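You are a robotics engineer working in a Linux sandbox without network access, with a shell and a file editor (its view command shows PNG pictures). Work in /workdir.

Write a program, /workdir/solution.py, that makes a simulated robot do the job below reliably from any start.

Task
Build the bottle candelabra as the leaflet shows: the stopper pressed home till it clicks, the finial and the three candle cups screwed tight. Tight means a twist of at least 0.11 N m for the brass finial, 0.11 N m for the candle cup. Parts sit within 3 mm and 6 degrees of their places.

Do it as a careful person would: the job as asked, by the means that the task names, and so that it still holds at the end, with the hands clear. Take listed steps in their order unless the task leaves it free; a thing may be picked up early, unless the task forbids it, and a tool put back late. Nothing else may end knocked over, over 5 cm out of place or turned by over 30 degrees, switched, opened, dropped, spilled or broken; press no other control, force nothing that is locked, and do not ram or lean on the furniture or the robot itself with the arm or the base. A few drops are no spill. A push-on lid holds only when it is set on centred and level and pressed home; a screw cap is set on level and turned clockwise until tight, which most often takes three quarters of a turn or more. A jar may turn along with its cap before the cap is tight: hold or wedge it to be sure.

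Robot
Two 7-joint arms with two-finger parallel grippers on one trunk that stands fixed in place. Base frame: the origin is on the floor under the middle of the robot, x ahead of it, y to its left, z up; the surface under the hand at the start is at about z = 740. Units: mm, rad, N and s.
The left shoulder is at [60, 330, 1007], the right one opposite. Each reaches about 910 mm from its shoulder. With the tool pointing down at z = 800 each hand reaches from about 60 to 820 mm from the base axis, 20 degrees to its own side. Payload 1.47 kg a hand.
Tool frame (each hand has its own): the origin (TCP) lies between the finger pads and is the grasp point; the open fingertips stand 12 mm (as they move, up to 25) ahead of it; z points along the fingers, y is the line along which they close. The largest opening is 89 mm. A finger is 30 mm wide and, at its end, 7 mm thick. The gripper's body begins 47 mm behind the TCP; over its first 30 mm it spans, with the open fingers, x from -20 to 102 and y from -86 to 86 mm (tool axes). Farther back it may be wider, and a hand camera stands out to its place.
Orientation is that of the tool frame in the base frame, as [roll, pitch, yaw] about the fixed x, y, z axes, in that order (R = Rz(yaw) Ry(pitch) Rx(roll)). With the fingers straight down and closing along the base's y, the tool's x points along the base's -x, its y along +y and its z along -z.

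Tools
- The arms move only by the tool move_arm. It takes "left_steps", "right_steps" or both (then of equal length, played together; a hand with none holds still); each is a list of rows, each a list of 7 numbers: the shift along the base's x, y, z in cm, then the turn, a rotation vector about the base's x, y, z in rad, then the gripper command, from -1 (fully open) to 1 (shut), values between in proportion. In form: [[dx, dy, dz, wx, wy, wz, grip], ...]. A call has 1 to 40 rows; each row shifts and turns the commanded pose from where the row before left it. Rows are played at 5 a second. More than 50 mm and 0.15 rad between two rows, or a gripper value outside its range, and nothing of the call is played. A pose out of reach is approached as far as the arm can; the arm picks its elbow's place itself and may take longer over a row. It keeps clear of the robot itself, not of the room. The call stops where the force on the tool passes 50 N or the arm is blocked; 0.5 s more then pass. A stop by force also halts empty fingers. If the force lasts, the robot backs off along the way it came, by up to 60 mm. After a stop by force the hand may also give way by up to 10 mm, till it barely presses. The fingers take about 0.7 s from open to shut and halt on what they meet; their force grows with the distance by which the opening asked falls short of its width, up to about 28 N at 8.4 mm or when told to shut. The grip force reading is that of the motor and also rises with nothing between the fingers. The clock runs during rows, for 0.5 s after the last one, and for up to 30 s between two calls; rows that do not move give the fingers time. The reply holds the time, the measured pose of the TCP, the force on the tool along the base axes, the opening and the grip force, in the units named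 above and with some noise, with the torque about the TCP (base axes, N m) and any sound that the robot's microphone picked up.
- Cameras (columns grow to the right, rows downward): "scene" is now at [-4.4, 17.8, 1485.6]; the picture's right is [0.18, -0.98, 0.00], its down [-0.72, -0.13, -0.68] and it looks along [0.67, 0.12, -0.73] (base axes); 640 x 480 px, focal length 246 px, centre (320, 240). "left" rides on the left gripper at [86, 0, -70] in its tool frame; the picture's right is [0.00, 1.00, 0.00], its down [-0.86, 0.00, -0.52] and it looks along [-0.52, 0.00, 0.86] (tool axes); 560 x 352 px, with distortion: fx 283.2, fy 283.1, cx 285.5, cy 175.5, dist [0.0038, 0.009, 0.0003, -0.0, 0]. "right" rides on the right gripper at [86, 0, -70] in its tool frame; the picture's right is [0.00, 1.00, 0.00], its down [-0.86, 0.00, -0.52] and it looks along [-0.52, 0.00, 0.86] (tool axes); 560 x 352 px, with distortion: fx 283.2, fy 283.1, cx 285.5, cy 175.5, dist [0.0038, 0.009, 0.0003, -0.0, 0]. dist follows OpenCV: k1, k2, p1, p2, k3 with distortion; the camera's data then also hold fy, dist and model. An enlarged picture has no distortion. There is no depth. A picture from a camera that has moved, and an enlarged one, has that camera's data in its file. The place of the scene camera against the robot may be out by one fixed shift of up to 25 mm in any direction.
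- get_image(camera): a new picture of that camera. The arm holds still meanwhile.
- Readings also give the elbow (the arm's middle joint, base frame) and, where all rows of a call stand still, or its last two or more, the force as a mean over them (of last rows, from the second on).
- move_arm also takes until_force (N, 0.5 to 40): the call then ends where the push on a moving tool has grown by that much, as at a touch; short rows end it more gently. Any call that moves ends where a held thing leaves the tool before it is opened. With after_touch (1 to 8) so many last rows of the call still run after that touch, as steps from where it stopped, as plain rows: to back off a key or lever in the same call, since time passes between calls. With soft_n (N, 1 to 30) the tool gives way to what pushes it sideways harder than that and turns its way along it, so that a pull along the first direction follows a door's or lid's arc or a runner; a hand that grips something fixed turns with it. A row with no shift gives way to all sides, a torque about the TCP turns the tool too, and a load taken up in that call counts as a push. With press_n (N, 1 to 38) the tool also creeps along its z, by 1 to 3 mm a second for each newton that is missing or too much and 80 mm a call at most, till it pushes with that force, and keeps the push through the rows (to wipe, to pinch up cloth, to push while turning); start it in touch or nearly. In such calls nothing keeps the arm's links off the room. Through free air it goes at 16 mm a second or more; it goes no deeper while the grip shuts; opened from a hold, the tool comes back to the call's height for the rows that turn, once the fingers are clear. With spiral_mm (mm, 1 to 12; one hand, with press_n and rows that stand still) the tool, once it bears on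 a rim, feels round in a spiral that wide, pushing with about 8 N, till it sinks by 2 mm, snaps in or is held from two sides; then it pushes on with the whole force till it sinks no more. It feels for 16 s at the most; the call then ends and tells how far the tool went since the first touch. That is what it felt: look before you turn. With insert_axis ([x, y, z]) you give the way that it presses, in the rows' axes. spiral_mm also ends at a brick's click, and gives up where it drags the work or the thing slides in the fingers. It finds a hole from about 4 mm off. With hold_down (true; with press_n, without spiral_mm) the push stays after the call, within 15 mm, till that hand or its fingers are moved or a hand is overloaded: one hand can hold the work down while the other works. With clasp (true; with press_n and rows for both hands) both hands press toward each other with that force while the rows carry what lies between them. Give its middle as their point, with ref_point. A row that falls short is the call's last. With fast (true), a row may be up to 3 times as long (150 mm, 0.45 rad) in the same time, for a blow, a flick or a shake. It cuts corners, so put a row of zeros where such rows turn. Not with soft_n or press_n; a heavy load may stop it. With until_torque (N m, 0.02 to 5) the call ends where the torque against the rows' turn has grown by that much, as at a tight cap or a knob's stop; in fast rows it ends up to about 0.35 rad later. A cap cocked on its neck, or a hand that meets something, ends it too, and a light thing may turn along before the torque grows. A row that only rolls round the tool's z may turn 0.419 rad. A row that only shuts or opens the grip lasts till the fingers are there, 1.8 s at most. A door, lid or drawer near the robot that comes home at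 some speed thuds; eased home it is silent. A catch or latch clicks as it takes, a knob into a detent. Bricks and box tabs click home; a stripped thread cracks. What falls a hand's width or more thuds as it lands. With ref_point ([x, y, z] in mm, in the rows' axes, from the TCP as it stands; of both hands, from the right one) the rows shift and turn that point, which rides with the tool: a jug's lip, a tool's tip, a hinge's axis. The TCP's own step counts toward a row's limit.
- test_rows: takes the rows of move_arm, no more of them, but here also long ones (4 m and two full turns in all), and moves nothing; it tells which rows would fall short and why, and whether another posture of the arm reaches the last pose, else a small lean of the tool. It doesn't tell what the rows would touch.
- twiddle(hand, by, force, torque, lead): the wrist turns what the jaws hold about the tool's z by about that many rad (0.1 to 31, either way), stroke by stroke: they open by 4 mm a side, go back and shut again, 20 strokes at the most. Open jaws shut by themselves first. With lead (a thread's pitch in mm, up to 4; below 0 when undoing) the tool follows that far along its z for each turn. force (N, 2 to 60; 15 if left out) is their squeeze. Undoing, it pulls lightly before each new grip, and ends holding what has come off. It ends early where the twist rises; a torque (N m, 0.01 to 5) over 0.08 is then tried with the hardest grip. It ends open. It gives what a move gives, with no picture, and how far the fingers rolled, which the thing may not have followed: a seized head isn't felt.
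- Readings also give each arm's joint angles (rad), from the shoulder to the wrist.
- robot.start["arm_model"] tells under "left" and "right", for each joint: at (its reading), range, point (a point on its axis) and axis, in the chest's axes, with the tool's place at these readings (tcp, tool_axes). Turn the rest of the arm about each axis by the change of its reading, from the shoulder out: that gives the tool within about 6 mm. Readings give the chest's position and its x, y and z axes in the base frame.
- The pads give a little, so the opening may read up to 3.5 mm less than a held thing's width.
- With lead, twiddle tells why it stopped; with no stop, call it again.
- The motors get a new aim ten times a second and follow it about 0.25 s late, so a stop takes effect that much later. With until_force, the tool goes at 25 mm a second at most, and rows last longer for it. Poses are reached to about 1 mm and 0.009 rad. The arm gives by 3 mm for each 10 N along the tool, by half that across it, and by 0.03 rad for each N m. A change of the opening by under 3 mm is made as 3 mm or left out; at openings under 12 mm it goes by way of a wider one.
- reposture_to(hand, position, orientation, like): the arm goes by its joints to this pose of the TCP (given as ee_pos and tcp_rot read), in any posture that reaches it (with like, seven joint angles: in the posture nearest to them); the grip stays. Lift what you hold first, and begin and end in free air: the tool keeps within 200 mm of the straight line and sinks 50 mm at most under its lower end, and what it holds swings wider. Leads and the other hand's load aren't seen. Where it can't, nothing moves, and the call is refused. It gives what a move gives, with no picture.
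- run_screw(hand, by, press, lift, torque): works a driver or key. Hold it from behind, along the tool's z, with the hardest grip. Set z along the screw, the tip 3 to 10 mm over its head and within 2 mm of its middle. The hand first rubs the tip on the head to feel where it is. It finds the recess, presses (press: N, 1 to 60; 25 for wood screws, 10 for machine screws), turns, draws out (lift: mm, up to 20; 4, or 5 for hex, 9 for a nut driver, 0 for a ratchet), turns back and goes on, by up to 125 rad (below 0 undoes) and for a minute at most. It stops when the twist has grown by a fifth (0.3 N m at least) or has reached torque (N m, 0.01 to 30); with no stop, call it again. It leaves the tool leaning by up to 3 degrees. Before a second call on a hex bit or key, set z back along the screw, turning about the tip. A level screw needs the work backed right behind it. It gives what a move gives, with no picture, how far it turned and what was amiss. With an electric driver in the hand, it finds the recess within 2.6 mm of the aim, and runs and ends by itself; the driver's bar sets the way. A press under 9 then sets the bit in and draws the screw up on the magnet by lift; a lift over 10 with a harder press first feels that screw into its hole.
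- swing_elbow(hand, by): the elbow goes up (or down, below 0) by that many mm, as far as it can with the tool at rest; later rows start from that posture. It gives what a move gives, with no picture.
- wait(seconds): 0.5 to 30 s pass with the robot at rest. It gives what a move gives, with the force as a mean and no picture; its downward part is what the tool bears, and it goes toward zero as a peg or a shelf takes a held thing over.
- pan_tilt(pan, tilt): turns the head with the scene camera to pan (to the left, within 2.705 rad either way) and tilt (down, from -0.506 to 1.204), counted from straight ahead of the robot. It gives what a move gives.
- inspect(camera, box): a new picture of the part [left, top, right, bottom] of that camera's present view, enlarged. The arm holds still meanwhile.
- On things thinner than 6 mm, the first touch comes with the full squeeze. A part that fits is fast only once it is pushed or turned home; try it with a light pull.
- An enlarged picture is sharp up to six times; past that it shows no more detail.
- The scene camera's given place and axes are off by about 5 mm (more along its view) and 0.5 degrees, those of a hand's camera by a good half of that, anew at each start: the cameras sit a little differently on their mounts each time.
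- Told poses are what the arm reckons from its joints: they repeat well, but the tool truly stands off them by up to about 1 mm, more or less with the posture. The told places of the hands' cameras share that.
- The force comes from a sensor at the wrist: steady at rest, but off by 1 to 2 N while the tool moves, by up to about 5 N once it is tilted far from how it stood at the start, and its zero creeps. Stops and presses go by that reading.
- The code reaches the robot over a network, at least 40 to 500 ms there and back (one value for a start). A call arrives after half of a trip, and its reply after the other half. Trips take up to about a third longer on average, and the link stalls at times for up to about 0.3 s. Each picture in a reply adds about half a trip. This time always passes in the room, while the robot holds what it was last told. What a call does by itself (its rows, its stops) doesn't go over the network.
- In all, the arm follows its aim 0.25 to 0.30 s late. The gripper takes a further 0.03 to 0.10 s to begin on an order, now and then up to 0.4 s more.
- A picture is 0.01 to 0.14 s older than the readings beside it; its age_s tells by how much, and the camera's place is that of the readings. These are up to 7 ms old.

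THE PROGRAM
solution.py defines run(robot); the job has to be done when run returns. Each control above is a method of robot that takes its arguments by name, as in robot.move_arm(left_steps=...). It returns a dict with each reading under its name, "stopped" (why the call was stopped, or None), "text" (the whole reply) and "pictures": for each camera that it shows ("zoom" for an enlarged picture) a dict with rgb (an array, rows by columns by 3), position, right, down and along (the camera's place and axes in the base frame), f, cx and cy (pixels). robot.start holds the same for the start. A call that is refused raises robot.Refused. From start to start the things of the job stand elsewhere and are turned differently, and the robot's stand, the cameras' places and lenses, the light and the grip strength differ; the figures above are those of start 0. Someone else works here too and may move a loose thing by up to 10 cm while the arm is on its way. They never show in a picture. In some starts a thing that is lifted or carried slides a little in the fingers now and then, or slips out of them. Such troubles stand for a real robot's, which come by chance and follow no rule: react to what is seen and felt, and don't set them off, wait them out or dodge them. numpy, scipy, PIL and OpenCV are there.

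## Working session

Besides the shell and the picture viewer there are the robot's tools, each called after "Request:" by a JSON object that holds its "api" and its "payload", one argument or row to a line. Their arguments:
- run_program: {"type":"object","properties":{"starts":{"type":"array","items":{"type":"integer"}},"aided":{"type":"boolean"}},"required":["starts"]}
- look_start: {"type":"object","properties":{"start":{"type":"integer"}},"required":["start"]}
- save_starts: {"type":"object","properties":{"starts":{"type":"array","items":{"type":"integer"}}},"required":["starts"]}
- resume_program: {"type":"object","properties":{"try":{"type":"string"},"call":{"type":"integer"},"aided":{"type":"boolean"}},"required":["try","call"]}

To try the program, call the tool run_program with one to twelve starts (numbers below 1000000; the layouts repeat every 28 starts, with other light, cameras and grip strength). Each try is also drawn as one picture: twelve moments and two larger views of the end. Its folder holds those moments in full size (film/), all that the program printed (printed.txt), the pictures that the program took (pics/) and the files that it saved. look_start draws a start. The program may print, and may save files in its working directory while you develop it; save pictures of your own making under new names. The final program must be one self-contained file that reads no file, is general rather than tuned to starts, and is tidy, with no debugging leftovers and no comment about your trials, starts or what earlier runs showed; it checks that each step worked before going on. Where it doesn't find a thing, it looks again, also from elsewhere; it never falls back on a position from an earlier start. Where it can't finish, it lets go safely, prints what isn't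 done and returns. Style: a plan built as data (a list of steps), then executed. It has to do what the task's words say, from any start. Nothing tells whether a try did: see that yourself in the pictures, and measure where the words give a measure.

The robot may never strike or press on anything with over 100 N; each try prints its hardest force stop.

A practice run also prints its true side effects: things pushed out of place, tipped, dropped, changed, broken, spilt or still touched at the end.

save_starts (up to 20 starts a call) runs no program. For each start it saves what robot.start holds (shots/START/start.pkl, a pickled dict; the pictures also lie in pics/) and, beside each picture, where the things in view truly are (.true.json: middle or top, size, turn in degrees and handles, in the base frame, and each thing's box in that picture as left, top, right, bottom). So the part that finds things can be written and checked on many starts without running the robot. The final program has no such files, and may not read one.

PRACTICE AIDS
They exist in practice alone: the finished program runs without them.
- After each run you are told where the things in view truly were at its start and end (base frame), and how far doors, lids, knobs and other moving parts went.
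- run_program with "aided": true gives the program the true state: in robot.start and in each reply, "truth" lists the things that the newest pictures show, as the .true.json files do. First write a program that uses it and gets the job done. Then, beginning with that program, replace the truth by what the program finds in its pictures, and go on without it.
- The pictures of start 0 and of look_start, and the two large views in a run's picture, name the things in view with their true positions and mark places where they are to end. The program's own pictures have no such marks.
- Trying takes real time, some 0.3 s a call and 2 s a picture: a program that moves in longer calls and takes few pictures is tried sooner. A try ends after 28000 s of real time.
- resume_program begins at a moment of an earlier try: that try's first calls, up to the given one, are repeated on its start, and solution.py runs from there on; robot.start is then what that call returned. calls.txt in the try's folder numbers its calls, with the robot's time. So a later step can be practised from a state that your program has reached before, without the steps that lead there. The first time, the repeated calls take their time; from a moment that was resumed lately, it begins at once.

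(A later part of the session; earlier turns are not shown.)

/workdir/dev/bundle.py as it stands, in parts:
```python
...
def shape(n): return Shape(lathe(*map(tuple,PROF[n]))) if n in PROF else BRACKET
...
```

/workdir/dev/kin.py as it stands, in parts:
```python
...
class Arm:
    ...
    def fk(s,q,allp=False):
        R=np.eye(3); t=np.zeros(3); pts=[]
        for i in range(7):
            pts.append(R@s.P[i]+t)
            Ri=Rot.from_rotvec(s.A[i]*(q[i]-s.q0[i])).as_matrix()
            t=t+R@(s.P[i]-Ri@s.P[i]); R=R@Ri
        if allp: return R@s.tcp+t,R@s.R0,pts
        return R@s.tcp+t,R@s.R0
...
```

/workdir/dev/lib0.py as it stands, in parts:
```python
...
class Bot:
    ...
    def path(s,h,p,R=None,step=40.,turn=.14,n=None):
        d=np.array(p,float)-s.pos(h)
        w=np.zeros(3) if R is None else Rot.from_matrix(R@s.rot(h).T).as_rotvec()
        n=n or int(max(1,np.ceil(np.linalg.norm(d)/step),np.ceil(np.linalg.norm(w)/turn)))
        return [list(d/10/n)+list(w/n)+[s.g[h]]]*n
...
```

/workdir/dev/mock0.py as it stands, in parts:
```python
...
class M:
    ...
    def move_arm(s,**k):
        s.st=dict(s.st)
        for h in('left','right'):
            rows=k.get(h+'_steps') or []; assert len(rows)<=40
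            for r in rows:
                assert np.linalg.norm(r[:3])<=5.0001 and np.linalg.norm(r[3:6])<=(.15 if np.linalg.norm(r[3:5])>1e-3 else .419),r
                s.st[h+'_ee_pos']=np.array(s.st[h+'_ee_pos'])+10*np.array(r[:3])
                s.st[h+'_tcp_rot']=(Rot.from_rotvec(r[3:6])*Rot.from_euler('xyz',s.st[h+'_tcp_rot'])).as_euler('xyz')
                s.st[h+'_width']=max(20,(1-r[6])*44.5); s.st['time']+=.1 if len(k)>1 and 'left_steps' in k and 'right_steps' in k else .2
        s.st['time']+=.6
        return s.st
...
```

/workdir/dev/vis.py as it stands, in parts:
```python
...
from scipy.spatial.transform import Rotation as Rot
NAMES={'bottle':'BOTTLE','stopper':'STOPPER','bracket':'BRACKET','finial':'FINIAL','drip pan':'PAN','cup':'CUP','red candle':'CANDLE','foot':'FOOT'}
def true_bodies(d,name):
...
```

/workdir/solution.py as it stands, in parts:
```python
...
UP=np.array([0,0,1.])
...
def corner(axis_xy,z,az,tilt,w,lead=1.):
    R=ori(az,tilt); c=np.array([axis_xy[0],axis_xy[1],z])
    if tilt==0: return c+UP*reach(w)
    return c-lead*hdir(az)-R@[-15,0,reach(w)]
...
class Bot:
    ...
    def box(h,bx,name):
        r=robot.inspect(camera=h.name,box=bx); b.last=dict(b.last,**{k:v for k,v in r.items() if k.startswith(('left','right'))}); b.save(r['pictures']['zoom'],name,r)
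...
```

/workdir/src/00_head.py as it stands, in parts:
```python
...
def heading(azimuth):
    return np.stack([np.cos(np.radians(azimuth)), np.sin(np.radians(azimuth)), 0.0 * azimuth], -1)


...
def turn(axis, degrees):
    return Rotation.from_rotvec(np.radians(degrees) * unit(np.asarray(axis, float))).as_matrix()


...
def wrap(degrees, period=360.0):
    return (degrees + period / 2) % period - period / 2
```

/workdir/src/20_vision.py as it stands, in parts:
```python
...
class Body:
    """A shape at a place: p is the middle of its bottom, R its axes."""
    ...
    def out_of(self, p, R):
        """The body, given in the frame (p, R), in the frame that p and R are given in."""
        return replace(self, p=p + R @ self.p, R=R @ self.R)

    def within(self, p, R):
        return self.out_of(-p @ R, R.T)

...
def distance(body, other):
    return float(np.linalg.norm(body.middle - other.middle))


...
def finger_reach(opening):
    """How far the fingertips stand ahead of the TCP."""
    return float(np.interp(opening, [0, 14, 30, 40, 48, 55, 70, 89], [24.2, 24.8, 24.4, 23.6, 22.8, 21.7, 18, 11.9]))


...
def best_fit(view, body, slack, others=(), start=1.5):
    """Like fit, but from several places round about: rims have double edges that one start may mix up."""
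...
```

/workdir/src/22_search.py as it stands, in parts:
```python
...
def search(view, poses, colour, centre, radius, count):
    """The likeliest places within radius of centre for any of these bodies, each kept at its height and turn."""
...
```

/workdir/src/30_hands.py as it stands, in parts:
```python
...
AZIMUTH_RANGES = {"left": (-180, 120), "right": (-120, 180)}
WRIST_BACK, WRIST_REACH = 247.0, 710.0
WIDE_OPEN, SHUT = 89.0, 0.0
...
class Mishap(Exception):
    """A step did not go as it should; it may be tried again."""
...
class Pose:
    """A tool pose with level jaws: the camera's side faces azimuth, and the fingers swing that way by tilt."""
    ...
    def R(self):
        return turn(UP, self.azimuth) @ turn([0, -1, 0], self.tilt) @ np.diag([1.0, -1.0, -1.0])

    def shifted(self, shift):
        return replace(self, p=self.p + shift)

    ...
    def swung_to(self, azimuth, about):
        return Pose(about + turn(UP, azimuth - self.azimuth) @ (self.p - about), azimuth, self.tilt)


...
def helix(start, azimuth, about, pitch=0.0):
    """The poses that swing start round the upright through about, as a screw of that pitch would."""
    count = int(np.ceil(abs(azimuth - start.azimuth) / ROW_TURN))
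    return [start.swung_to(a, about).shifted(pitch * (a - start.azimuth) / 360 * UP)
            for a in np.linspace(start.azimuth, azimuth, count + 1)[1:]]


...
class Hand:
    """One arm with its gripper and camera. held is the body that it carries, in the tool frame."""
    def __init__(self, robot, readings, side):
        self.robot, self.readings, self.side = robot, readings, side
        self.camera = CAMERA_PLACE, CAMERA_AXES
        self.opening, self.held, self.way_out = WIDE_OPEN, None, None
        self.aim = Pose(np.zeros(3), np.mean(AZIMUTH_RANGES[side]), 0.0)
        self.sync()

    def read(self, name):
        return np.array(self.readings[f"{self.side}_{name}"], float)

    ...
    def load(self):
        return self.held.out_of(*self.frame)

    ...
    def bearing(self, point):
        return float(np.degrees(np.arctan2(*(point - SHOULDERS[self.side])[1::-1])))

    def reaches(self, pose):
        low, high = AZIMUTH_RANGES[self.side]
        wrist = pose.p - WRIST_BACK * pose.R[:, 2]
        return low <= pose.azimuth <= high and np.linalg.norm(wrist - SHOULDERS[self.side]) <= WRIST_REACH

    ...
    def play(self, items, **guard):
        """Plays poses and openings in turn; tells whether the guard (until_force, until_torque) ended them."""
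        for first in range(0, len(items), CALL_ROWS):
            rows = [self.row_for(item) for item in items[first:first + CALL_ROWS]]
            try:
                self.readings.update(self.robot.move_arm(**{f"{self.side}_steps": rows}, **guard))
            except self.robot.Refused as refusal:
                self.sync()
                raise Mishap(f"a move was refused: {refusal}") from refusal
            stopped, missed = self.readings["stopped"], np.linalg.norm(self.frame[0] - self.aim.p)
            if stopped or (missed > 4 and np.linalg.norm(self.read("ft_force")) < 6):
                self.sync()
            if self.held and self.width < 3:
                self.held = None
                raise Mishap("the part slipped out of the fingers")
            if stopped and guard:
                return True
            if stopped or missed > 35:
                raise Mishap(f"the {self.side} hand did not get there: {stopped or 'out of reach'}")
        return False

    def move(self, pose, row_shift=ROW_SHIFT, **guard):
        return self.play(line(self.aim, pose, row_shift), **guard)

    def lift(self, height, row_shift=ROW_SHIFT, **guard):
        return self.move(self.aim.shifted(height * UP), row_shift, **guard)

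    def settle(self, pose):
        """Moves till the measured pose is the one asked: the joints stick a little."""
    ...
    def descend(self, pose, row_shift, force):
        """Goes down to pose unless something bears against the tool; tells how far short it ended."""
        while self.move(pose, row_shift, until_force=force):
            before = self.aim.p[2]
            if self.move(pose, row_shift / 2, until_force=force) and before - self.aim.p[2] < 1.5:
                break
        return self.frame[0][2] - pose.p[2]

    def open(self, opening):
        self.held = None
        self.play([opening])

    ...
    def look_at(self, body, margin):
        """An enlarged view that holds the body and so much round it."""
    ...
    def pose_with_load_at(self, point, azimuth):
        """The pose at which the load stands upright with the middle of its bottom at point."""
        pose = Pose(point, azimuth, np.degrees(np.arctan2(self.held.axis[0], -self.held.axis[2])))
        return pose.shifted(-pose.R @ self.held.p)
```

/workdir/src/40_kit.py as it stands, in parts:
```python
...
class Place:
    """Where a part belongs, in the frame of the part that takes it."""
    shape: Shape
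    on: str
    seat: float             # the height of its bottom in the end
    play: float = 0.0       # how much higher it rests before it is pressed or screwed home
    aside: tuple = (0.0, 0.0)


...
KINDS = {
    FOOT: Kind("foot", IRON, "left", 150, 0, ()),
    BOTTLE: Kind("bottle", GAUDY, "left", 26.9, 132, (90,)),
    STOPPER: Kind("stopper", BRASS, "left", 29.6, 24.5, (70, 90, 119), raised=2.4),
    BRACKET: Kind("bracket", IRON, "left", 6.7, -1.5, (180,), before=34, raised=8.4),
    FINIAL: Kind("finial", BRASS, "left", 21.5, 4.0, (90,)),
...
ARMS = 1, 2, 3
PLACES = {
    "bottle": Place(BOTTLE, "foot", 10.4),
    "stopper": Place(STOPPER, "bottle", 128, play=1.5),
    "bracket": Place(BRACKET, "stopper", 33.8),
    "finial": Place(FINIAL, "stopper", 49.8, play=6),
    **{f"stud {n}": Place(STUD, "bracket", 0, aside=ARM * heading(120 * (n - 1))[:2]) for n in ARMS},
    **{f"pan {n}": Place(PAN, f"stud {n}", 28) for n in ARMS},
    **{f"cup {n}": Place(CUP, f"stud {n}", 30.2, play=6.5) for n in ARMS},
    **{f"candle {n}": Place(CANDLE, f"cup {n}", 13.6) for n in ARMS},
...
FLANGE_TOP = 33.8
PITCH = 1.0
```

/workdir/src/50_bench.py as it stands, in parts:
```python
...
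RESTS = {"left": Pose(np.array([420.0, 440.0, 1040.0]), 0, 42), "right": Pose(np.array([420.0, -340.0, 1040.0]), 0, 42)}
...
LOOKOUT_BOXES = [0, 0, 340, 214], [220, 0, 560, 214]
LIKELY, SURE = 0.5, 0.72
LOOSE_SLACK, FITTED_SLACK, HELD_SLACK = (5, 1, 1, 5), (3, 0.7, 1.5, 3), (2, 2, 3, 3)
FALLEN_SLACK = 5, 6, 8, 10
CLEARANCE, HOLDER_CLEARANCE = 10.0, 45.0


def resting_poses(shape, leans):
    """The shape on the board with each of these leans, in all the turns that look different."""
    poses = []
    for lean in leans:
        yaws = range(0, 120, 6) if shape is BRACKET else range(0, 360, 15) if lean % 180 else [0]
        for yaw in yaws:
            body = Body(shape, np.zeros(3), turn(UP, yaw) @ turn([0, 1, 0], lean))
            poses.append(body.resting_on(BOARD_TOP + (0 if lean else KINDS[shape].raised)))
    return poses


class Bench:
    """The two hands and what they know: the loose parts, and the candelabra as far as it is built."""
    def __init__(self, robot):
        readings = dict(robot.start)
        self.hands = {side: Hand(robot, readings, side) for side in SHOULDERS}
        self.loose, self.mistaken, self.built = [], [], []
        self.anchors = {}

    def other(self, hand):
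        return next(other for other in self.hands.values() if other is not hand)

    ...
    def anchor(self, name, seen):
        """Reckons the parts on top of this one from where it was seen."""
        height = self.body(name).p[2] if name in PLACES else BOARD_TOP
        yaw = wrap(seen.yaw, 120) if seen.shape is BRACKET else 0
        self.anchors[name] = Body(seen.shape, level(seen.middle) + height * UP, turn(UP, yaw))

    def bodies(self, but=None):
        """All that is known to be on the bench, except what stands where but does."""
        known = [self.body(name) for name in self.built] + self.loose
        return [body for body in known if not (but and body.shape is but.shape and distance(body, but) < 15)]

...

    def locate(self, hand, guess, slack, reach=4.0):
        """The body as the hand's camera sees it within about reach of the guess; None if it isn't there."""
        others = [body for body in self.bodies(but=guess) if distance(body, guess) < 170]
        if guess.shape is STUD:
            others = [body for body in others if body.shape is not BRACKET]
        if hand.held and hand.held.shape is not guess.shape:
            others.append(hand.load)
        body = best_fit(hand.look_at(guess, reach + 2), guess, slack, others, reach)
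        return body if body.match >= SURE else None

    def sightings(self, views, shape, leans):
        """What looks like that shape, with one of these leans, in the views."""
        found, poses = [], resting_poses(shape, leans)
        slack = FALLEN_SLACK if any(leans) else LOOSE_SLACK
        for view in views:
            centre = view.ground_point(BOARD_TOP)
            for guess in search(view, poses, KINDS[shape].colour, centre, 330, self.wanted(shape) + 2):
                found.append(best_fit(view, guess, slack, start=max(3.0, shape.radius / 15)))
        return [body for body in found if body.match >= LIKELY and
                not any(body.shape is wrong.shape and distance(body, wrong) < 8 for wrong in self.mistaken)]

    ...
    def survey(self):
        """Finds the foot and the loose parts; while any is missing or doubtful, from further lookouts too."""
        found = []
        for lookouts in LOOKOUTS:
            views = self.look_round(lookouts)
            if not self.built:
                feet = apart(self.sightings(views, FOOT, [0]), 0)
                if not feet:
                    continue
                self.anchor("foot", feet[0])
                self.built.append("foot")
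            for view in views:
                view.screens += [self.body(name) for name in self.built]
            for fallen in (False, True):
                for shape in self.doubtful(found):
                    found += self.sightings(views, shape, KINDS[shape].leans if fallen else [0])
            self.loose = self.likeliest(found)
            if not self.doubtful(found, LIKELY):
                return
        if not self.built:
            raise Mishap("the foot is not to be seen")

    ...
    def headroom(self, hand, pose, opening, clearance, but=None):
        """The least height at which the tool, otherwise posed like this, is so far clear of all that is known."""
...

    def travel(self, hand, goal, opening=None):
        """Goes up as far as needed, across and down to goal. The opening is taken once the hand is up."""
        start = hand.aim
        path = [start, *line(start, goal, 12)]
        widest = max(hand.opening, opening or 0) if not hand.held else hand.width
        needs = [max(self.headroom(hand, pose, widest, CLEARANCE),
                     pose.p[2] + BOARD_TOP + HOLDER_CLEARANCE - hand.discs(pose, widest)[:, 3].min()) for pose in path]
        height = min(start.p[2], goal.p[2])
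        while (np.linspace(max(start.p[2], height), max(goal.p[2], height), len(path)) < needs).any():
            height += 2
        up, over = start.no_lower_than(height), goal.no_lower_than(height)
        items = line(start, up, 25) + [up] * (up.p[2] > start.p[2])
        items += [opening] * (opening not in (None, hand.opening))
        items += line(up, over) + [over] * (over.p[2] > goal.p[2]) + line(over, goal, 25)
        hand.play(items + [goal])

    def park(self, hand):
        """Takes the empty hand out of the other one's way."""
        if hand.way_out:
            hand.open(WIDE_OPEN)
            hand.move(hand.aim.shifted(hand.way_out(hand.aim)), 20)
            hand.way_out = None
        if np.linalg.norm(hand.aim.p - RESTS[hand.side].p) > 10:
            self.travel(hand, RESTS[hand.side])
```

```bash
cd /workdir && python3 - <<'E'
import sys; sys.path.insert(0,'dev')
from kin import *
np.set_printoptions(precision=2,suppress=True,linewidth=200)
st=pickle.load(open('shots/1/start.pkl','rb'))
a=Arm(st['arm_model']['left']); print(a.rng.T); print(a.P)
for q4 in (-.1,0,.1,.2,.3,.4,.5,.6,.8):
    q=a.q0.copy(); q[3]=q4; t,R,pts=a.fk(q,True); print(q4,np.linalg.norm(t-247*R[:,2]-[60,330,1007]).round(1),end=' | ')
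print([k for k in st.keys()])
E
grep -h " l p=" runs/02[01]_*/printed.txt runs/01[0-9]*/printed.txt | python3 -c "
import sys,re,numpy as np
o=[]
for l in sys.stdin:
    m=re.search(r'p=\[(.*?)\] e=\[(.*?)\] az=(\S+) t=(\S+)',l)
    if not m: continue
    p=np.array(m[1].split(),float); e=np.array(m[2].split(),float); az,t=np.radians([float(m[3]),float(m[4])])
    z=np.array([np.sin(t)*np.cos(az),np.sin(t)*np.sin(az),-np.cos(t)])
    o.append((round(np.linalg.norm(p-247*z-[60,330,1007]),1),list(p),list(e)))
o.sort(reverse=True)
for x in o[:8]: print(x[0],np.array(x[1]),np.array(x[2]))
"
```

```text
[[-3.05 -2.02 -3.05 -0.05 -3.05 -1.66 -3.05]
 [ 3.05  2.06  3.05  3.16  3.05  3.11  3.05]]
[[  60.   330.  1007. ]
 [  60.   330.  1007. ]
 [  -0.8  379.  1289.4]
 [  45.6  358.6 1302.9]
 [ 360.   209.9 1253.8]
 [ 360.   209.9 1253.8]
 [ 428.1  176.3 1156.7]]
-0.1 700.2 | 0 708.4 | 0.1 715.0 | 0.2 719.8 | 0.3 722.8 | 0.4 724.1 | 0.5 723.7 | 0.6 721.5 | 0.8 711.9 | ['stopped', 'text', 'time', 'left_ee_pos', 'left_tcp_rot', 'left_ft_force', 'left_torque', 'left_width', 'left_gripper_force', 'left_joint angles', 'left_elbow', 'right_ee_pos', 'right_tcp_rot', 'right_ft_force', 'right_torque', 'right_width', 'right_gripper_force', 'right_joint angles', 'right_elbow', 'chest position', 'chest axes', 'head pan, tilt', 'pictures', 'arm_model']
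720.3 [ 685.6   70.  1006.6] [0.8 0.9 0.9]
719.1 [697.7  52.2 939.9] [ 1.1  2.3 -0.9]
718.8 [697.   50.8 941.7] [0.4 0.9 0.9]
718.5 [696.7  51.6 941.4] [0.1 1.7 0.6]
717.5 [ 684.8   73.  1004.3] [ 0.6  0.5 -0.5]
717.4 [695.3  49.4 939.9] [-1.3 -0.5 -0.9]
716.8 [ 684.3   70.9 1002.1] [ 0.  -1.1 -0.4]
716.6 [ 683.2   72.1 1002. ] [-0.3  1.4 -0.3]
```

```bash
cd /workdir && python3 - <<'E'
p='src/30_hands.py'; s=open(p).read()
s=s.replace("self.opening, self.held, self.way_out = WIDE_OPEN, None, None","self.opening, self.held = WIDE_OPEN, None")
s=s.replace("247.0, 710.0","247.0, 712.0")
open(p,'w').write(s)
p='src/50_bench.py'; s=open(p).read()
a=s.index("    def park(self, hand):")
s=s[:a]+'''    def steady(self, hand):
        """Holds the bottle, coming in between two of the bracket's arms."""
        if self.steadier is hand:
            return
        azimuth = self.body("bracket").yaw
        self.travel(hand, Pose(self.body("bottle").at(BELLY) + way_out(azimuth), azimuth, 75), WIDE_OPEN)
        bottle = self.locate(hand, self.body("bottle"), FITTED_SLACK, least=LIKELY)
        if not bottle:
            raise Mishap("the bottle is not to be seen in the foot")
        self.steadier = hand
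        hold = Pose(bottle.at(BELLY) - 3 * heading(azimuth), azimuth, 75)
        hand.move(hold, 20)
        hand.settle(hold)
        hand.play([SHUT])
        if abs(hand.width - 2 * BOTTLE.radius) > 5:
            raise Mishap("the hand does not hold the bottle")

    def park(self, hand):
        """Takes the empty hand out of the other one's way."""
        if self.steadier is hand:
            hand.open(WIDE_OPEN)
            hand.move(hand.aim.shifted(way_out(hand.aim.azimuth)), 20)
            self.steadier = None
        if np.linalg.norm(hand.aim.p - RESTS[hand.side].p) > 10:
            self.travel(hand, RESTS[hand.side])
'''
s=s.replace('''CLEARANCE, HOLDER_CLEARANCE = 10.0, 45.0
''','''CLEARANCE, HOLDER_CLEARANCE = 10.0, 45.0
BELLY = 55.0


def way_out(azimuth):
    """From a hold on the bottle to a place clear of the bracket."""
    return 35 * UP - 125 * heading(azimuth)
''')
s=s.replace('''        self.anchors = {}
''','''        self.anchors, self.steadier = {}, None
''')
s=s.replace('''    def locate(self, hand, guess, slack, reach=4.0):
        """The body as the hand's camera sees it within about reach of the guess; None if it isn't there."""''','''    def locate(self, hand, guess, slack, reach=4.0, least=SURE, variants=()):
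        """The body as the hand's camera sees it within about reach of the guess or a variant; None if it isn't."""''')
s=s.replace('''        body = best_fit(hand.look_at(guess, reach + 2), guess, slack, others, reach)
        return body if body.match >= SURE else None
''','''        view = hand.look_at(guess, reach + 2)
        if variants:
            guess = max((guess, *variants), key=lambda body: fit(view, body, slack, others, reach).match)
        body = best_fit(view, guess, slack, others, reach)
        return body if body.match >= least else None
''')
s=s.replace('''def resting_poses(shape, leans):
    """The shape on the board with each of these leans, in all the turns that look different."""
    poses = []
    for lean in leans:''','''def resting_poses(shape, fallen):
    """The ways in which the shape may stand ready on the board, or lie on it after a fall."""
    kind, poses = KINDS[shape], []
    for lean in (0, *kind.leans) if fallen else (0,):''')
s=s.replace("BOARD_TOP + (0 if lean else KINDS[shape].raised)","BOARD_TOP + (0 if fallen else kind.raised)")
s=s.replace('''    def sightings(self, views, shape, leans):
        """What looks like that shape, with one of these leans, in the views."""
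        found, poses = [], resting_poses(shape, leans)
        slack = FALLEN_SLACK if any(leans) else LOOSE_SLACK
''','''    def sightings(self, views, shape, fallen=False):
        """What looks like that shape in the views."""
        found, poses = [], resting_poses(shape, fallen)
        slack = FALLEN_SLACK if fallen else LOOSE_SLACK
''')
s=s.replace("self.sightings(views, FOOT, [0])","self.sightings(views, FOOT)").replace("self.sightings(views, shape, KINDS[shape].leans if fallen else [0])","self.sightings(views, shape, fallen)")
open(p,'w').write(s)
E
cat > src/60_job.py <<'E'


# ---------------------------------------------------------------- the job

STANDOFF, ASIDE, HOVER = 50.0, 32.0, 12.0
PICK_ROOM, STROKE_ROOM = 24.0, 12.0
NUDGES = (0, 0), (0, 0), (1.2, 0), (-1.2, 0), (0, 1.2), (0, -1.2), (2.4, 0), (-2.4, 0)
MOST_PRESS = 38.0
TWIST_GUARD, TWIST_AIM, TWIST_LEAST = 0.12, 0.19, 0.15


def facing(part):
    """The azimuth that a grip on the part has to follow."""
    return part.yaw if part.shape is BRACKET else 0.0


def grasp(part, azimuth, tilt):
    """The pose at which the shut fingers hold the part. Tilted fingers reach down to it with one corner."""
    kind = KINDS[part.shape]
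    pose = Pose(part.at(kind.grip) - kind.before * heading(azimuth), azimuth, tilt)
    return pose.shifted(-pose.R @ [-15 * np.clip(tilt / 30, -1, 1), 0, finger_reach(kind.width)])


class Job(Bench):
    """The steps of the plan. Each checks its own result and raises Mishap if that is wrong."""

    def __init__(self, robot):
        super().__init__(robot)
        self.setbacks, self.stale = 0, False

    def calibrate(self):
        for hand in self.hands.values():
            hand.calibrate()

    # -- picking up

    def free_grasp(self, hand, part):
        """A grasp on the upright part that is in reach and clear of the other things, or None."""
        kind = KINDS[part.shape]
        liked = hand.bearing(part.p) + min(kind.swing, 0) + (0, 30, -30)[self.setbacks % 3]
        azimuths = part.yaw + np.arange(-300, 301, 120) if part.shape is BRACKET else liked + np.arange(-120, 121, 15)
        poses = [grasp(part, azimuth, kind.tilt) for azimuth in sorted(azimuths, key=lambda a: abs(a - liked))]
        poses = [pose for pose in poses if hand.reaches(pose) and hand.reaches(pose.shifted(STANDOFF * UP))]
        for clearance in (8, 3):
            for pose in poses:
                if self.headroom(hand, pose, kind.width + PICK_ROOM, clearance, but=part) <= pose.p[2]:
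                    return pose
        return None

    def pick_up(self, hand, part, pose):
        kind = KINDS[part.shape]
        self.park(self.other(hand))
        self.travel(hand, pose.shifted(STANDOFF * UP), kind.width + PICK_ROOM)
        seen = self.locate(hand, part, LOOSE_SLACK)
        if not seen:
            self.mistaken.append(part)
            raise Mishap(f"the {kind.name} is not where it was seen")
        pose = grasp(seen, pose.azimuth + wrap(facing(seen) - facing(part)), pose.tilt)
        hand.settle(pose.shifted(STANDOFF * UP))
        if hand.descend(pose, 5, 6) > 3:
            raise Mishap(f"something is in the way to the {kind.name}")
        between = self.locate(hand, seen, LOOSE_SLACK, reach=2.5)
        if not between or distance(between, seen) > 4:
            raise Mishap(f"the {kind.name} is no longer between the fingers")
        hand.play([SHUT])
        if abs(hand.width - kind.width) > 4:
            raise Mishap(f"the fingers missed the {kind.name}")
        hand.held = between.within(*hand.frame)
        self.loose.remove(part)
        self.mistaken.clear()

    def take(self, shape):
        """Picks up a part of that shape; gives the hand that holds it."""
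        kind = KINDS[shape]
        hand = self.hands[kind.side]
        if self.stale:
            self.survey()
            self.stale = False
        parts = sorted((body for body in self.loose if body.shape is shape), key=lambda b: distance(b, self.body("foot")))
        for part in parts:
            pose = part.lean < 10 and self.free_grasp(hand, part)
            if pose:
                self.pick_up(hand, part, pose)
                return hand
        self.mistaken.clear()
        raise Mishap(f"no {kind.name} is to be had")

    # -- putting together

    def line_up(self, hand, name, attempt):
        """Sees the held part and its base from beside the base, then sets the one just over the other.

        Gives the pose at which the part would rest on its base; None if either wasn't seen.
        """
        place = PLACES[name]
        base = self.body(place.on)

        def holding_at(point):
            azimuth = hand.bearing(base.p) + KINDS[place.shape].swing
            if place.shape is BRACKET:
                azimuth -= wrap(hand.load.yaw + azimuth - hand.aim.azimuth, 120)
            return hand.pose_with_load_at(point, azimuth)

        away = heading(holding_at(base.p).azimuth + 180 + (0, 25, -25)[attempt % 3])
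        self.travel(hand, holding_at(base.at(base.shape.height + HOVER) + ASIDE * away))
        if place.thread:
            self.steady(self.other(hand))
        load = self.locate(hand, hand.load, HELD_SLACK)
        base = load and self.locate(hand, base, FITTED_SLACK, reach=5)
        if not base:
            return None
        hand.held = load.within(*hand.frame)
        if place.on in self.anchors:
            self.anchor(place.on, base)
        mouth = base.at(base.shape.height) + turn(UP, hand.aim.azimuth) @ [*NUDGES[attempt], 0]
        hand.move(holding_at(mouth + HOVER * UP), 20)
        hand.settle(holding_at(mouth + 3.5 * UP))
        return holding_at(mouth - (base.shape.height - place.seat - place.play) * UP)

    def thread_catches(self, hand, free_push):
        """Bears lightly on the stud, gives the first stroke, and tries the hold with a light pull."""
        for _ in range(6):
            if hand.push - free_push > 1.2:
                break
            hand.lift(-1)
        about = hand.load.p
        hand.play(helix(hand.aim, self.sweep(hand, hand.aim, about)[0], about, PITCH))
        hand.lift(4, 2)
        caught = free_push - hand.push > 1.0
        if caught:
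            hand.lift(-2.5)
        return caught

    def set_on(self, name):
        """Sets a part on its base; one with a thread is turned till that has caught."""
        place = PLACES[name]
        kind, hand = KINDS[place.shape], self.take(place.shape)
        for attempt in range(len(NUDGES)):
            pose = self.line_up(hand, name, attempt)
            free_push = hand.push
            if pose and hand.descend(pose, 1.5, 3.5) < 2.5 and (not place.thread or self.thread_catches(hand, free_push)):
                break
        else:
            raise Mishap(f"the {kind.name} does not go onto its place")
        left = hand.load
        hand.open(kind.width + (STROKE_ROOM if place.thread else PICK_ROOM))
        seen = self.locate(hand, left, HELD_SLACK, least=LIKELY)
        if not seen or distance(seen, left) > 5 or seen.lean > 6:
            raise Mishap(f"the {kind.name} does not sit on its place")
        self.built.append(name)
        if place.shape is BRACKET:
            self.anchor(name, seen)

    def press_home(self, name):
        """Presses on the stopper's flange, with a fingertip on each side of its stud, till it clicks."""
        hand = self.hands[KINDS[STOPPER].side]
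        straddle = 13.0
        stopper = self.body(name).shifted(PLACES[name].play * UP)
        azimuth = hand.bearing(stopper.p) + KINDS[STOPPER].swing
        self.travel(hand, Pose(stopper.at(FLANGE_TOP + 8 + finger_reach(straddle)), azimuth, 0), 50, but=stopper)
        stopper = self.locate(hand, stopper, FITTED_SLACK)
        if not stopper:
            raise Mishap("the stopper is not to be seen in the bottle")
        touch = Pose(stopper.at(FLANGE_TOP + finger_reach(straddle)), azimuth, 0)
        hand.play([straddle])
        hand.settle(touch.shifted(5 * UP))
        free_push, clicked = hand.push, False
        for _ in range(16):
            hand.lift(-3, 1.5)
            clicked = "snap" in hand.heard or "click" in hand.heard
            if clicked or hand.push - free_push > MOST_PRESS:
                break
        hand.move(touch.shifted(8 * UP), 6)
        if not clicked:
            raise Mishap("the stopper did not click")

    def sweep(self, hand, pose, about):
        """The least and the most azimuth between which a hand so posed can swing round about."""
        middle = hand.bearing(about)
        span = 55 if pose.tilt > 10 else 180
        reached = [a for a in middle + np.arange(-span, span + 1, 5) if hand.reaches(pose.swung_to(a, about))]
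        if len(reached) < 4:
            raise Mishap("the thread is out of reach")
        return reached[0], reached[-1]

    def stroke(self, hand, about, last, free_twist):
        """Turns clockwise to azimuth last, in small steps once that gets hard; gives the twist at its end."""
        twist = 0.0
        while hand.aim.azimuth > last + 1 and twist < TWIST_AIM:
            if twist < TWIST_GUARD * 0.7:
                hand.play(helix(hand.aim, last, about, PITCH), until_torque=TWIST_GUARD)
            else:
                hand.play(helix(hand.aim, max(last, hand.aim.azimuth - 3), about, PITCH))
            twist = hand.twist(about) - free_twist
        return twist

    def screw_tight(self, name):
        """Turns the part stroke by stroke while the other hand holds the bottle."""
        place = PLACES[name]
        kind = KINDS[place.shape]
        hand, opening = self.hands[kind.side], kind.width + STROKE_ROOM
        part = self.body(name).shifted(place.play * UP)
        if np.linalg.norm(hand.aim.p - part.p) > 60:
            self.travel(hand, grasp(part, hand.bearing(part.p) + kind.swing, kind.tilt), opening + 10)
        self.steady(self.other(hand))
        part = self.locate(hand, part, HELD_SLACK, variants=[self.body(name)])
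        if not part:
            raise Mishap(f"the {kind.name} is not to be seen on its stud")
        hand.settle(grasp(part, hand.aim.azimuth, kind.tilt))
        about, grip = part.at(kind.grip), grasp(part, hand.aim.azimuth, kind.tilt)
        last, first = self.sweep(hand, grip, about)
        free_twist, turned = hand.twist(about), 0.0
        while turned < 360 * (place.play / PITCH + 2):
            sunk = grip.swung_to(hand.aim.azimuth, about).shifted(-PITCH * turned / 360 * UP)
            hand.play([opening] * (hand.opening != opening) + helix(sunk, first, about) + [SHUT])
            if abs(hand.width - kind.width) > 4:
                raise Mishap(f"the fingers missed the {kind.name}")
            twist = self.stroke(hand, about, last, free_twist)
            turned += first - hand.aim.azimuth
            if twist >= TWIST_LEAST:
                hand.open(opening)
                twist, free_twist = twist + free_twist - hand.twist(about), hand.twist(about)
                if twist >= TWIST_LEAST:
                    return
        raise Mishap(f"the {kind.name} does not get tight")

    def look_over(self, hand):
        """Sees from above where the bracket stands and how it is turned."""
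        bracket = self.body("bracket")
        azimuth = hand.bearing(bracket.p)
        self.travel(hand, Pose(bracket.at(165) - 70 * heading(azimuth), azimuth, 42), WIDE_OPEN)
        variants = [bracket.turned(turn(UP, yaw), bracket.p) for yaw in range(5, 120, 5)]
        bracket = self.locate(hand, bracket, FITTED_SLACK, least=LIKELY, variants=variants)
        if not bracket:
            raise Mishap("the bracket is not to be seen on the bottle")
        self.anchor("bracket", bracket)

    def square_bracket(self, side):
        """Turns the bottle till one arm of the bracket points away from the robot; that side's hand watches."""
        watcher = self.hands[side]
        holder = self.other(watcher)
        for _ in range(4):
            self.look_over(watcher)
            yaw = self.body("bracket").yaw
            if abs(yaw) < 1.5:
                return
            self.steady(holder)
            holder.play(helix(holder.aim, holder.aim.azimuth - yaw, self.body("bottle").p))
            self.anchor("bracket", self.body("bracket").turned(turn(UP, -yaw), self.body("bracket").p))
        raise Mishap("the bracket does not turn with the bottle")

    def check(self):
        """A last look at the candles, then both hands go clear."""
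        hand = self.hands["right"]
        self.look_over(hand)
        for n in ARMS:
            candle = self.locate(hand, self.body(f"candle {n}"), FITTED_SLACK, least=LIKELY)
            if not candle or candle.lean > 6:
                raise Mishap(f"candle {n} does not stand in its cup")
        self.recover()

    def recover(self):
        """Leaves both hands empty and clear, and has the loose parts sought anew."""
        self.stale = True
        for hand in sorted(self.hands.values(), key=lambda hand: hand is self.steadier):
            if hand.opening == SHUT and hand is not self.steadier:
                hand.open(min(hand.width + PICK_ROOM, WIDE_OPEN))
            self.park(hand)
E
cat > src/70_plan.py <<'E'


# ---------------------------------------------------------------- the plan

PLAN = [
    ("calibrate the hand cameras", Job.calibrate),
    ("find the foot and the parts", Job.survey),
    ("set the bottle into the foot", Job.set_on, "bottle"),
    ("set the stopper into the bottle", Job.set_on, "stopper"),
    ("press the stopper home", Job.press_home, "stopper"),
    ("set the bracket on the stopper", Job.set_on, "bracket"),
    ("start the finial on its thread", Job.set_on, "finial"),
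    ("screw the finial tight", Job.screw_tight, "finial"),
    ("square the bracket for the pans", Job.square_bracket, "left"),
    *[(f"set pan {n} on its stud", Job.set_on, f"pan {n}") for n in ARMS],
    *[step for n in ARMS for step in ((f"start cup {n} on its thread", Job.set_on, f"cup {n}"),
                                      (f"screw cup {n} tight", Job.screw_tight, f"cup {n}"))],
    ("square the bracket for the candles", Job.square_bracket, "right"),
    *[(f"stand candle {n} in its cup", Job.set_on, f"candle {n}") for n in ARMS],
    ("check the candelabra and go clear", Job.check),
]
TRIES = 3


def carry_out(job, words, action, *arguments):
    """Tries one step of the plan till it is done; tells whether it is."""
    for job.setbacks in range(TRIES):
        try:
            action(job, *arguments)
            return True
        except Mishap as mishap:
            print(f"Trying to {words}: {mishap}.")
        for _ in range(3):
            try:
                job.recover()
                break
            except Mishap as mishap:
                print(f"Going clear: {mishap}.")
    return False


def run(robot):
    job = Job(robot)
    for number, step in enumerate(PLAN):
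        if not carry_out(job, *step):
            print("Not done:", "; ".join(words for words, *_ in PLAN[number:]) + ".")
            return
    print("The candelabra is built.")
E
python3 - <<'E'
p='/workdir/src/40_kit.py'; s=open(p).read()
s=s.replace('''    aside: tuple = (0.0, 0.0)
''','''    thread: bool = False
    aside: tuple = (0.0, 0.0)
''').replace("49.8, play=6)","49.8, play=6, thread=True)").replace("30.2, play=6.5)","30.2, play=6.5, thread=True)")
open(p,'w').write(s)
p='/workdir/src/50_bench.py'; s=open(p).read()
s=s.replace("def travel(self, hand, goal, opening=None):","def travel(self, hand, goal, opening=None, but=None):").replace("self.headroom(hand, pose, widest, CLEARANCE),","self.headroom(hand, pose, widest, CLEARANCE, but),")
open(p,'w').write(s)
E
cat > dev/harness.py <<'E'


# ================================================================ DEV HARNESS
import pickle as _pk, os as _os, time as _time, traceback as _tb, json as _json
np.set_printoptions(precision=1, suppress=True, linewidth=250)
_real_run = run
_D = dict(n=0, looks=0, truth=[], t=0.0, job=None)
_NAMES = {v: k for k, v in dict(FOOT=FOOT, BOTTLE=BOTTLE, STOPPER=STOPPER, BRACKET=BRACKET, FINIAL=FINIAL, PAN=PAN, CUP=CUP, CANDLE=CANDLE, STUD=STUD).items()}
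_TN = dict(FOOT='foot', BOTTLE='banded bottle', STOPPER='stopper', BRACKET='bracket', FINIAL='finial', PAN='drip pan', CUP='cup', CANDLE='red candle', STUD='bracket')
DEV = dict(stop_after=None, resume=None, save=True)
def _log(*a):
    with open('log.txt', 'a') as f: print(*a, file=f)
def _f(v, d=1): return '[' + ' '.join(f'{x:.{d}f}' for x in v) + ']'
def _dump(b): return b and (_NAMES.get(b.shape), b.p, b.R, b.match)
def _undump(t): return t and Body(globals()[t[0]], *t[1:])
def _true(body):
    nm = _NAMES.get(body.shape); c = [x for x in _D['truth'] if _TN[nm] in x['name']]
    if not c: return ''
    x = min(c, key=lambda x: np.linalg.norm(np.array(x['centre']) - body.middle)); p = np.array(x['centre'], float)
    if nm in ('BRACKET', 'STUD'):
        p = p - 18 * heading(x['yaw'] + 90)
        if nm == 'STUD': p = min((p + ARM * heading(x['yaw'] + 90 + 120 * k) for k in range(3)), key=lambda q: np.linalg.norm(q - body.middle))
    return f" | true {_f(p[:2], 0)} z{_f(x['foot_top_z'], 0)} yaw {x.get('yaw')} tilt {x.get('tilt')}"
class _Proxy:
    def __init__(s, r): s.r = r; s.start = r.start; s.Refused = r.Refused
    def __getattr__(s, name):
        def call(**k):
            try: r = getattr(s.r, name)(**k)
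            except s.r.Refused as e: _log('REFUSED', name, e, str(k)[:600]); raise
            _D['n'] += 1; _D['t'] = r.get('time', _D['t']); _D['last'] = r
            if r.get('truth'): _D['truth'] = r['truth']
            if name == 'move_arm':
                h = 'left' if 'left_steps' in k else 'right'; hand = _D['job'].hands[h]; rows = k[h + '_steps']
                p = np.array(r[h + '_ee_pos']); R = Rotation.from_euler('xyz', r[h + '_tcp_rot']).as_matrix()
                extra = [l[:120] for l in r['text'].split('\n') if not l.startswith(('left', 'right', 'chest', 'head', 'time', 'stopped'))]
                who = [f.name for f in _tb.extract_stack()[:-1] if f.name not in ('play', 'move', 'call', 'lift', 'open', 'wrapped')][-1]
                _log(f"#{_D['n']} [{_D['t']:.0f}] {who} {h[0]}{len(rows)} p={_f(p)} e={_f(p - hand.aim.p)} az={np.degrees(np.arctan2(R[0,1],-R[1,1])):.1f} t={np.degrees(np.arctan2(R[2,0],-R[2,2])):.1f}",
                     f"F={_f(r[h+'_ft_force'])} T={_f(r[h+'_torque'],2)} w={r[h+'_width']}", (r['stopped'] or '')[11:90], *extra, _true(hand.held.out_of(p, R)) if hand.held else '')
            return r
        return call
_locate0 = Bench.locate
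def _locate(s, hand, guess, slack, reach=4.0, least=SURE, variants=()):
    b = _locate0(s, hand, guess, slack, reach, 0.0, variants); _D['looks'] += 1; k = _D['looks']
    who = _tb.extract_stack()[-2].name; tool = b.within(*hand.frame)
    _log(f"   L{k} {who} {_NAMES[b.shape]} m={b.match:.2f}{' FAIL' * (b.match < least)} p={_f(b.p)} d={_f(b.p - guess.p)} lean={b.lean:.1f} yaw={b.yaw:.1f} tool={_f(tool.p)}{_true(b)}")
    if DEV['save']:
        pic = hand.readings['pictures']['zoom']; _os.makedirs('L', exist_ok=True)
        cv2.imwrite(f'L/{k}.png', np.asarray(pic['rgb'])[..., ::-1])
        _pk.dump(dict(f=pic['f'], cx=pic['cx'], cy=pic['cy'], frame=hand.frame, width=hand.width, camera=hand.camera, side=hand.side, who=who, guess=_dump(guess), fit=_dump(b), slack=slack, reach=reach,
                      others=[_dump(o) for o in s.bodies(but=guess) if not (guess.shape is STUD and o.shape is BRACKET)] + ([_dump(hand.load)] if hand.held and hand.held.shape is not guess.shape else []), truth=_D['truth']), open(f'L/{k}.pkl', 'wb'))
    return b if b.match >= least else None
Bench.locate = _locate
_view0 = Hand.view
def _view(s, box, with_fingers=True):
    v = _view0(s, box, with_fingers)
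    if any(box is b for b in LOOKOUT_BOXES):
        k = _D['S'] = _D.get('S', 0) + 1; pic = s.readings['pictures']['zoom']; _os.makedirs('L', exist_ok=True)
        if s.robot.start.get('truth') and box is LOOKOUT_BOXES[-1] and k <= 4: s.robot.get_image(camera=s.side)
        cv2.imwrite(f'L/S{k}.png', np.asarray(pic['rgb'])[..., ::-1])
        _pk.dump(dict(f=pic['f'], cx=pic['cx'], cy=pic['cy'], frame=s.frame, width=s.width, camera=s.camera, side=s.side, truth=_D['truth'], built=[_dump(_D['job'].body(n)) for n in _D['job'].built], names=list(_D['job'].built)), open(f'L/S{k}.pkl', 'wb'))
    return v
Hand.view = _view
_survey0 = Bench.survey
def _survey(s):
    t = _time.process_time(); _survey0(s)
    _log(f"   SURVEY (S{_D.get('S')}) cpu {_time.process_time() - t:.0f}")
    for b in s.loose: _log(f"      {_NAMES[b.shape]} m={b.match:.2f} p={_f(b.p)} lean={b.lean:.0f} yaw={b.yaw:.0f}{_true(b)}")
Bench.survey = _survey
PLAN[1] = (PLAN[1][0], _survey)
_mi = Mishap.__init__
def _mishap(s, *a): _log('   MISHAP', *a); _mi(s, *a)
Mishap.__init__ = _mishap
def _state(job):
    return dict(loose=[_dump(b) for b in job.loose], built=list(job.built), anchors={k: _dump(b) for k, b in job.anchors.items()}, steadier=job.steadier and job.steadier.side, spots=getattr(job, 'spots', None), stale=job.stale,
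                hands={k: dict(camera=h.camera, opening=h.opening, held=_dump(h.held), aim=(h.aim.p, h.aim.azimuth, h.aim.tilt), sent=h.sent) for k, h in job.hands.items()}, n=_D['n'])
def _restore(job, st):
    job.loose = [_undump(t) for t in st['loose']]; job.built = st['built']; job.anchors = {k: _undump(t) for k, t in st['anchors'].items()}; job.steadier = job.hands.get(st['steadier']); job.spots = st['spots']; job.stale = st['stale']; _D['n'] = st['n']
    for k, h in job.hands.items():
        x = st['hands'][k]; h.camera, h.opening, h.held, h.aim, h.sent = x['camera'], x['opening'], _undump(x['held']), Pose(*x['aim']), x['sent']
_carry0 = carry_out
def carry_out(job, words, *rest):
    _D['job'] = job; k = [s[0] for s in PLAN].index(words)
    if DEV['resume']:
        path, first = DEV['resume']
        if k < first: return True
        if k == first: _restore(job, _pk.load(open(f'{path}/L/state{k}.pkl', 'rb')))
    _os.makedirs('L', exist_ok=True); _pk.dump(_state(job), open(f'L/state{k}.pkl', 'wb'))
    _log(f"== {k} {words} (call {_D['n']}, t {_D['t']:.0f})")
    if DEV.get('hook'): DEV['hook'](job, k)
    ok = _carry0(job, words, *rest)
    if k == DEV['stop_after']: raise SystemExit
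    return ok
def run(robot):
    open('log.txt', 'w').close()
    try: _real_run(_Proxy(robot))
    except SystemExit: pass
    except Exception: _log(_tb.format_exc()); print(_tb.format_exc()[-600:])
E
cat > dev/build.py <<'E'
import glob,sys
src=''.join(open(f).read() for f in sorted(glob.glob('/workdir/src/*.py')))
if len(sys.argv)>1:
    src+=open('/workdir/dev/harness.py').read()
    for a in sys.argv[2:]: src+='\n'+(open(a).read() if a.endswith('.py') else a)+'\n'
open('/workdir/solution.py','w').write(src)
E
cat > dev/mock1.py <<'E'
"""Dry run of the logic: perfect fits, a crude contact model."""
import pickle,json,sys,os,numpy as np
from scipy.spatial.transform import Rotation as Rot
os.makedirs('/tmp/mock',exist_ok=True); os.chdir('/tmp/mock')
G={'__name__':'sol'}; import types; m=types.ModuleType('sol'); sys.modules['sol']=m; G=m.__dict__
exec(compile(open('/workdir/solution.py').read(),'solution.py','exec'),G)
import traceback
class M:
    class Refused(Exception): pass
    def __init__(s):
        s.start=pickle.load(open('/workdir/shots/1/start.pkl','rb')); s.st=dict(s.start); s.worst=0; s.turned=0
    def move_arm(s,**k):
        s.st=dict(s.st,stopped=None,text=''); names=[f.name for f in traceback.extract_stack()]
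        for h in('left','right'):
            rows=k.get(h+'_steps') or []; assert len(rows)<=40
            for r in rows:
                assert np.linalg.norm(r[:3])<=5.0001 and np.linalg.norm(r[3:6])<=.15 and abs(r[6])<=1,r
                s.st[h+'_ee_pos']=p=np.array(s.st[h+'_ee_pos'])+10*np.array(r[:3]); R=Rot.from_rotvec(r[3:6])*Rot.from_euler('xyz',s.st[h+'_tcp_rot'])
                s.st[h+'_tcp_rot']=R.as_euler('xyz'); d=np.linalg.norm(p-247*R.as_matrix()[:,2]-G['SHOULDERS'][h])
                if d>715: print('REACH',h,p.round(),round(d),names[-4:])
                f=[f for f in traceback.walk_stack(None) if 'kind' in f[0].f_locals or f[0].f_code.co_name=='steady']
                w=58 if f and f[0][0].f_code.co_name=='steady' else f[0][0].f_locals['kind'].width if f else 20
                s.st[h+'_width']=(1-r[6])*44.5 if r[6]<1 else w; s.st['time']+=.2 if any(r[:6]) else .5
                if 'stroke' in names: s.turned-=np.degrees(r[5])
            if not rows: continue
            if 'set_on' in names: s.turned=0
            s.st[h+'_ft_force']=[0,0,-3 if 'thread_catches' in names and rows[0][2]>0.05 else 3 if 'thread_catches' in names else 0]
            s.st[h+'_torque']=[0,0,.2*(s.turned>2100 and rows[-1][6]==1)]
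            if 'press_home' in names: s.st['text']='heard: snap'
        s.st['time']+=.8
        return s.st
    def get_image(s,camera): return dict(s.st,pictures=s.start['pictures'])
    def inspect(s,camera,box):
        assert 0<=box[0]<box[2]<=560.001 and 0<=box[1]<box[3]<=352.001,box
        return dict(s.st,pictures={'zoom':s.start['pictures'][camera]})
B=G['Body']; Z=748.6
home={G['FOOT']:[(685,70,Z)],G['BOTTLE']:[(710,210,Z)],G['STOPPER']:[(575,205,751)],G['FINIAL']:[(570,135,Z)],G['BRACKET']:[(645,315,757)],
 G['PAN']:[(575,y,Z) for y in(-65,-143,-221)],G['CUP']:[(647,y,Z) for y in(-75,-145,-215)],G['CANDLE']:[(725,y,Z) for y in(-80,-145,-210)]}
G['Bench'].sightings=lambda s,views,shape,fallen=False:[B(shape,np.array(p,float),match=.9) for p in home[shape]]
G['best_fit']=G['fit']=lambda view,body,*a,**k:G['replace'](body,match=.9)
if 'DEV' in G: G['DEV']['save']=False
r=M(); G['run'](r); print('time',r.st['time'])
E
python3 dev/build.py dev && time python3 dev/mock1.py && grep -c . /tmp/mock/log.txt && grep "==\|MISHAP\|Error" /tmp/mock/log.txt
```

```text
survey0(s)
                              ~~~~~~~~^^^
  File "solution.py", line 816, in survey
    views = self.look_round(lookouts)
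  File "solution.py", line 807, in look_round
    self.park(self.other(hand))
    ~~~~~~~~~^^^^^^^^^^^^^^^^^^
  File "solution.py", line 896, in park
    self.travel(hand, RESTS[hand.side])
    ~~~~~~~~~~~^^^^^^^^^^^^^^^^^^^^^^^^
  File "solution.py", line 867, in travel
    items = line(start, up, 25) + [up] * (up.p[2] > start.p[2])
                                  ~~~~~^~~~~~~~~~~~~~~~~~~~~~~~
TypeError: can't multiply sequence by non-int of type 'numpy.bool'

time 2.6
31
== 0 calibrate the hand cameras (call 0, t 0)
== 1 find the foot and the parts (call 4, t 3)
TypeError: can't multiply sequence by non-int of type 'numpy.bool'
real	0m0.859s
user	0m0.807s
sys	0m0.125s
```

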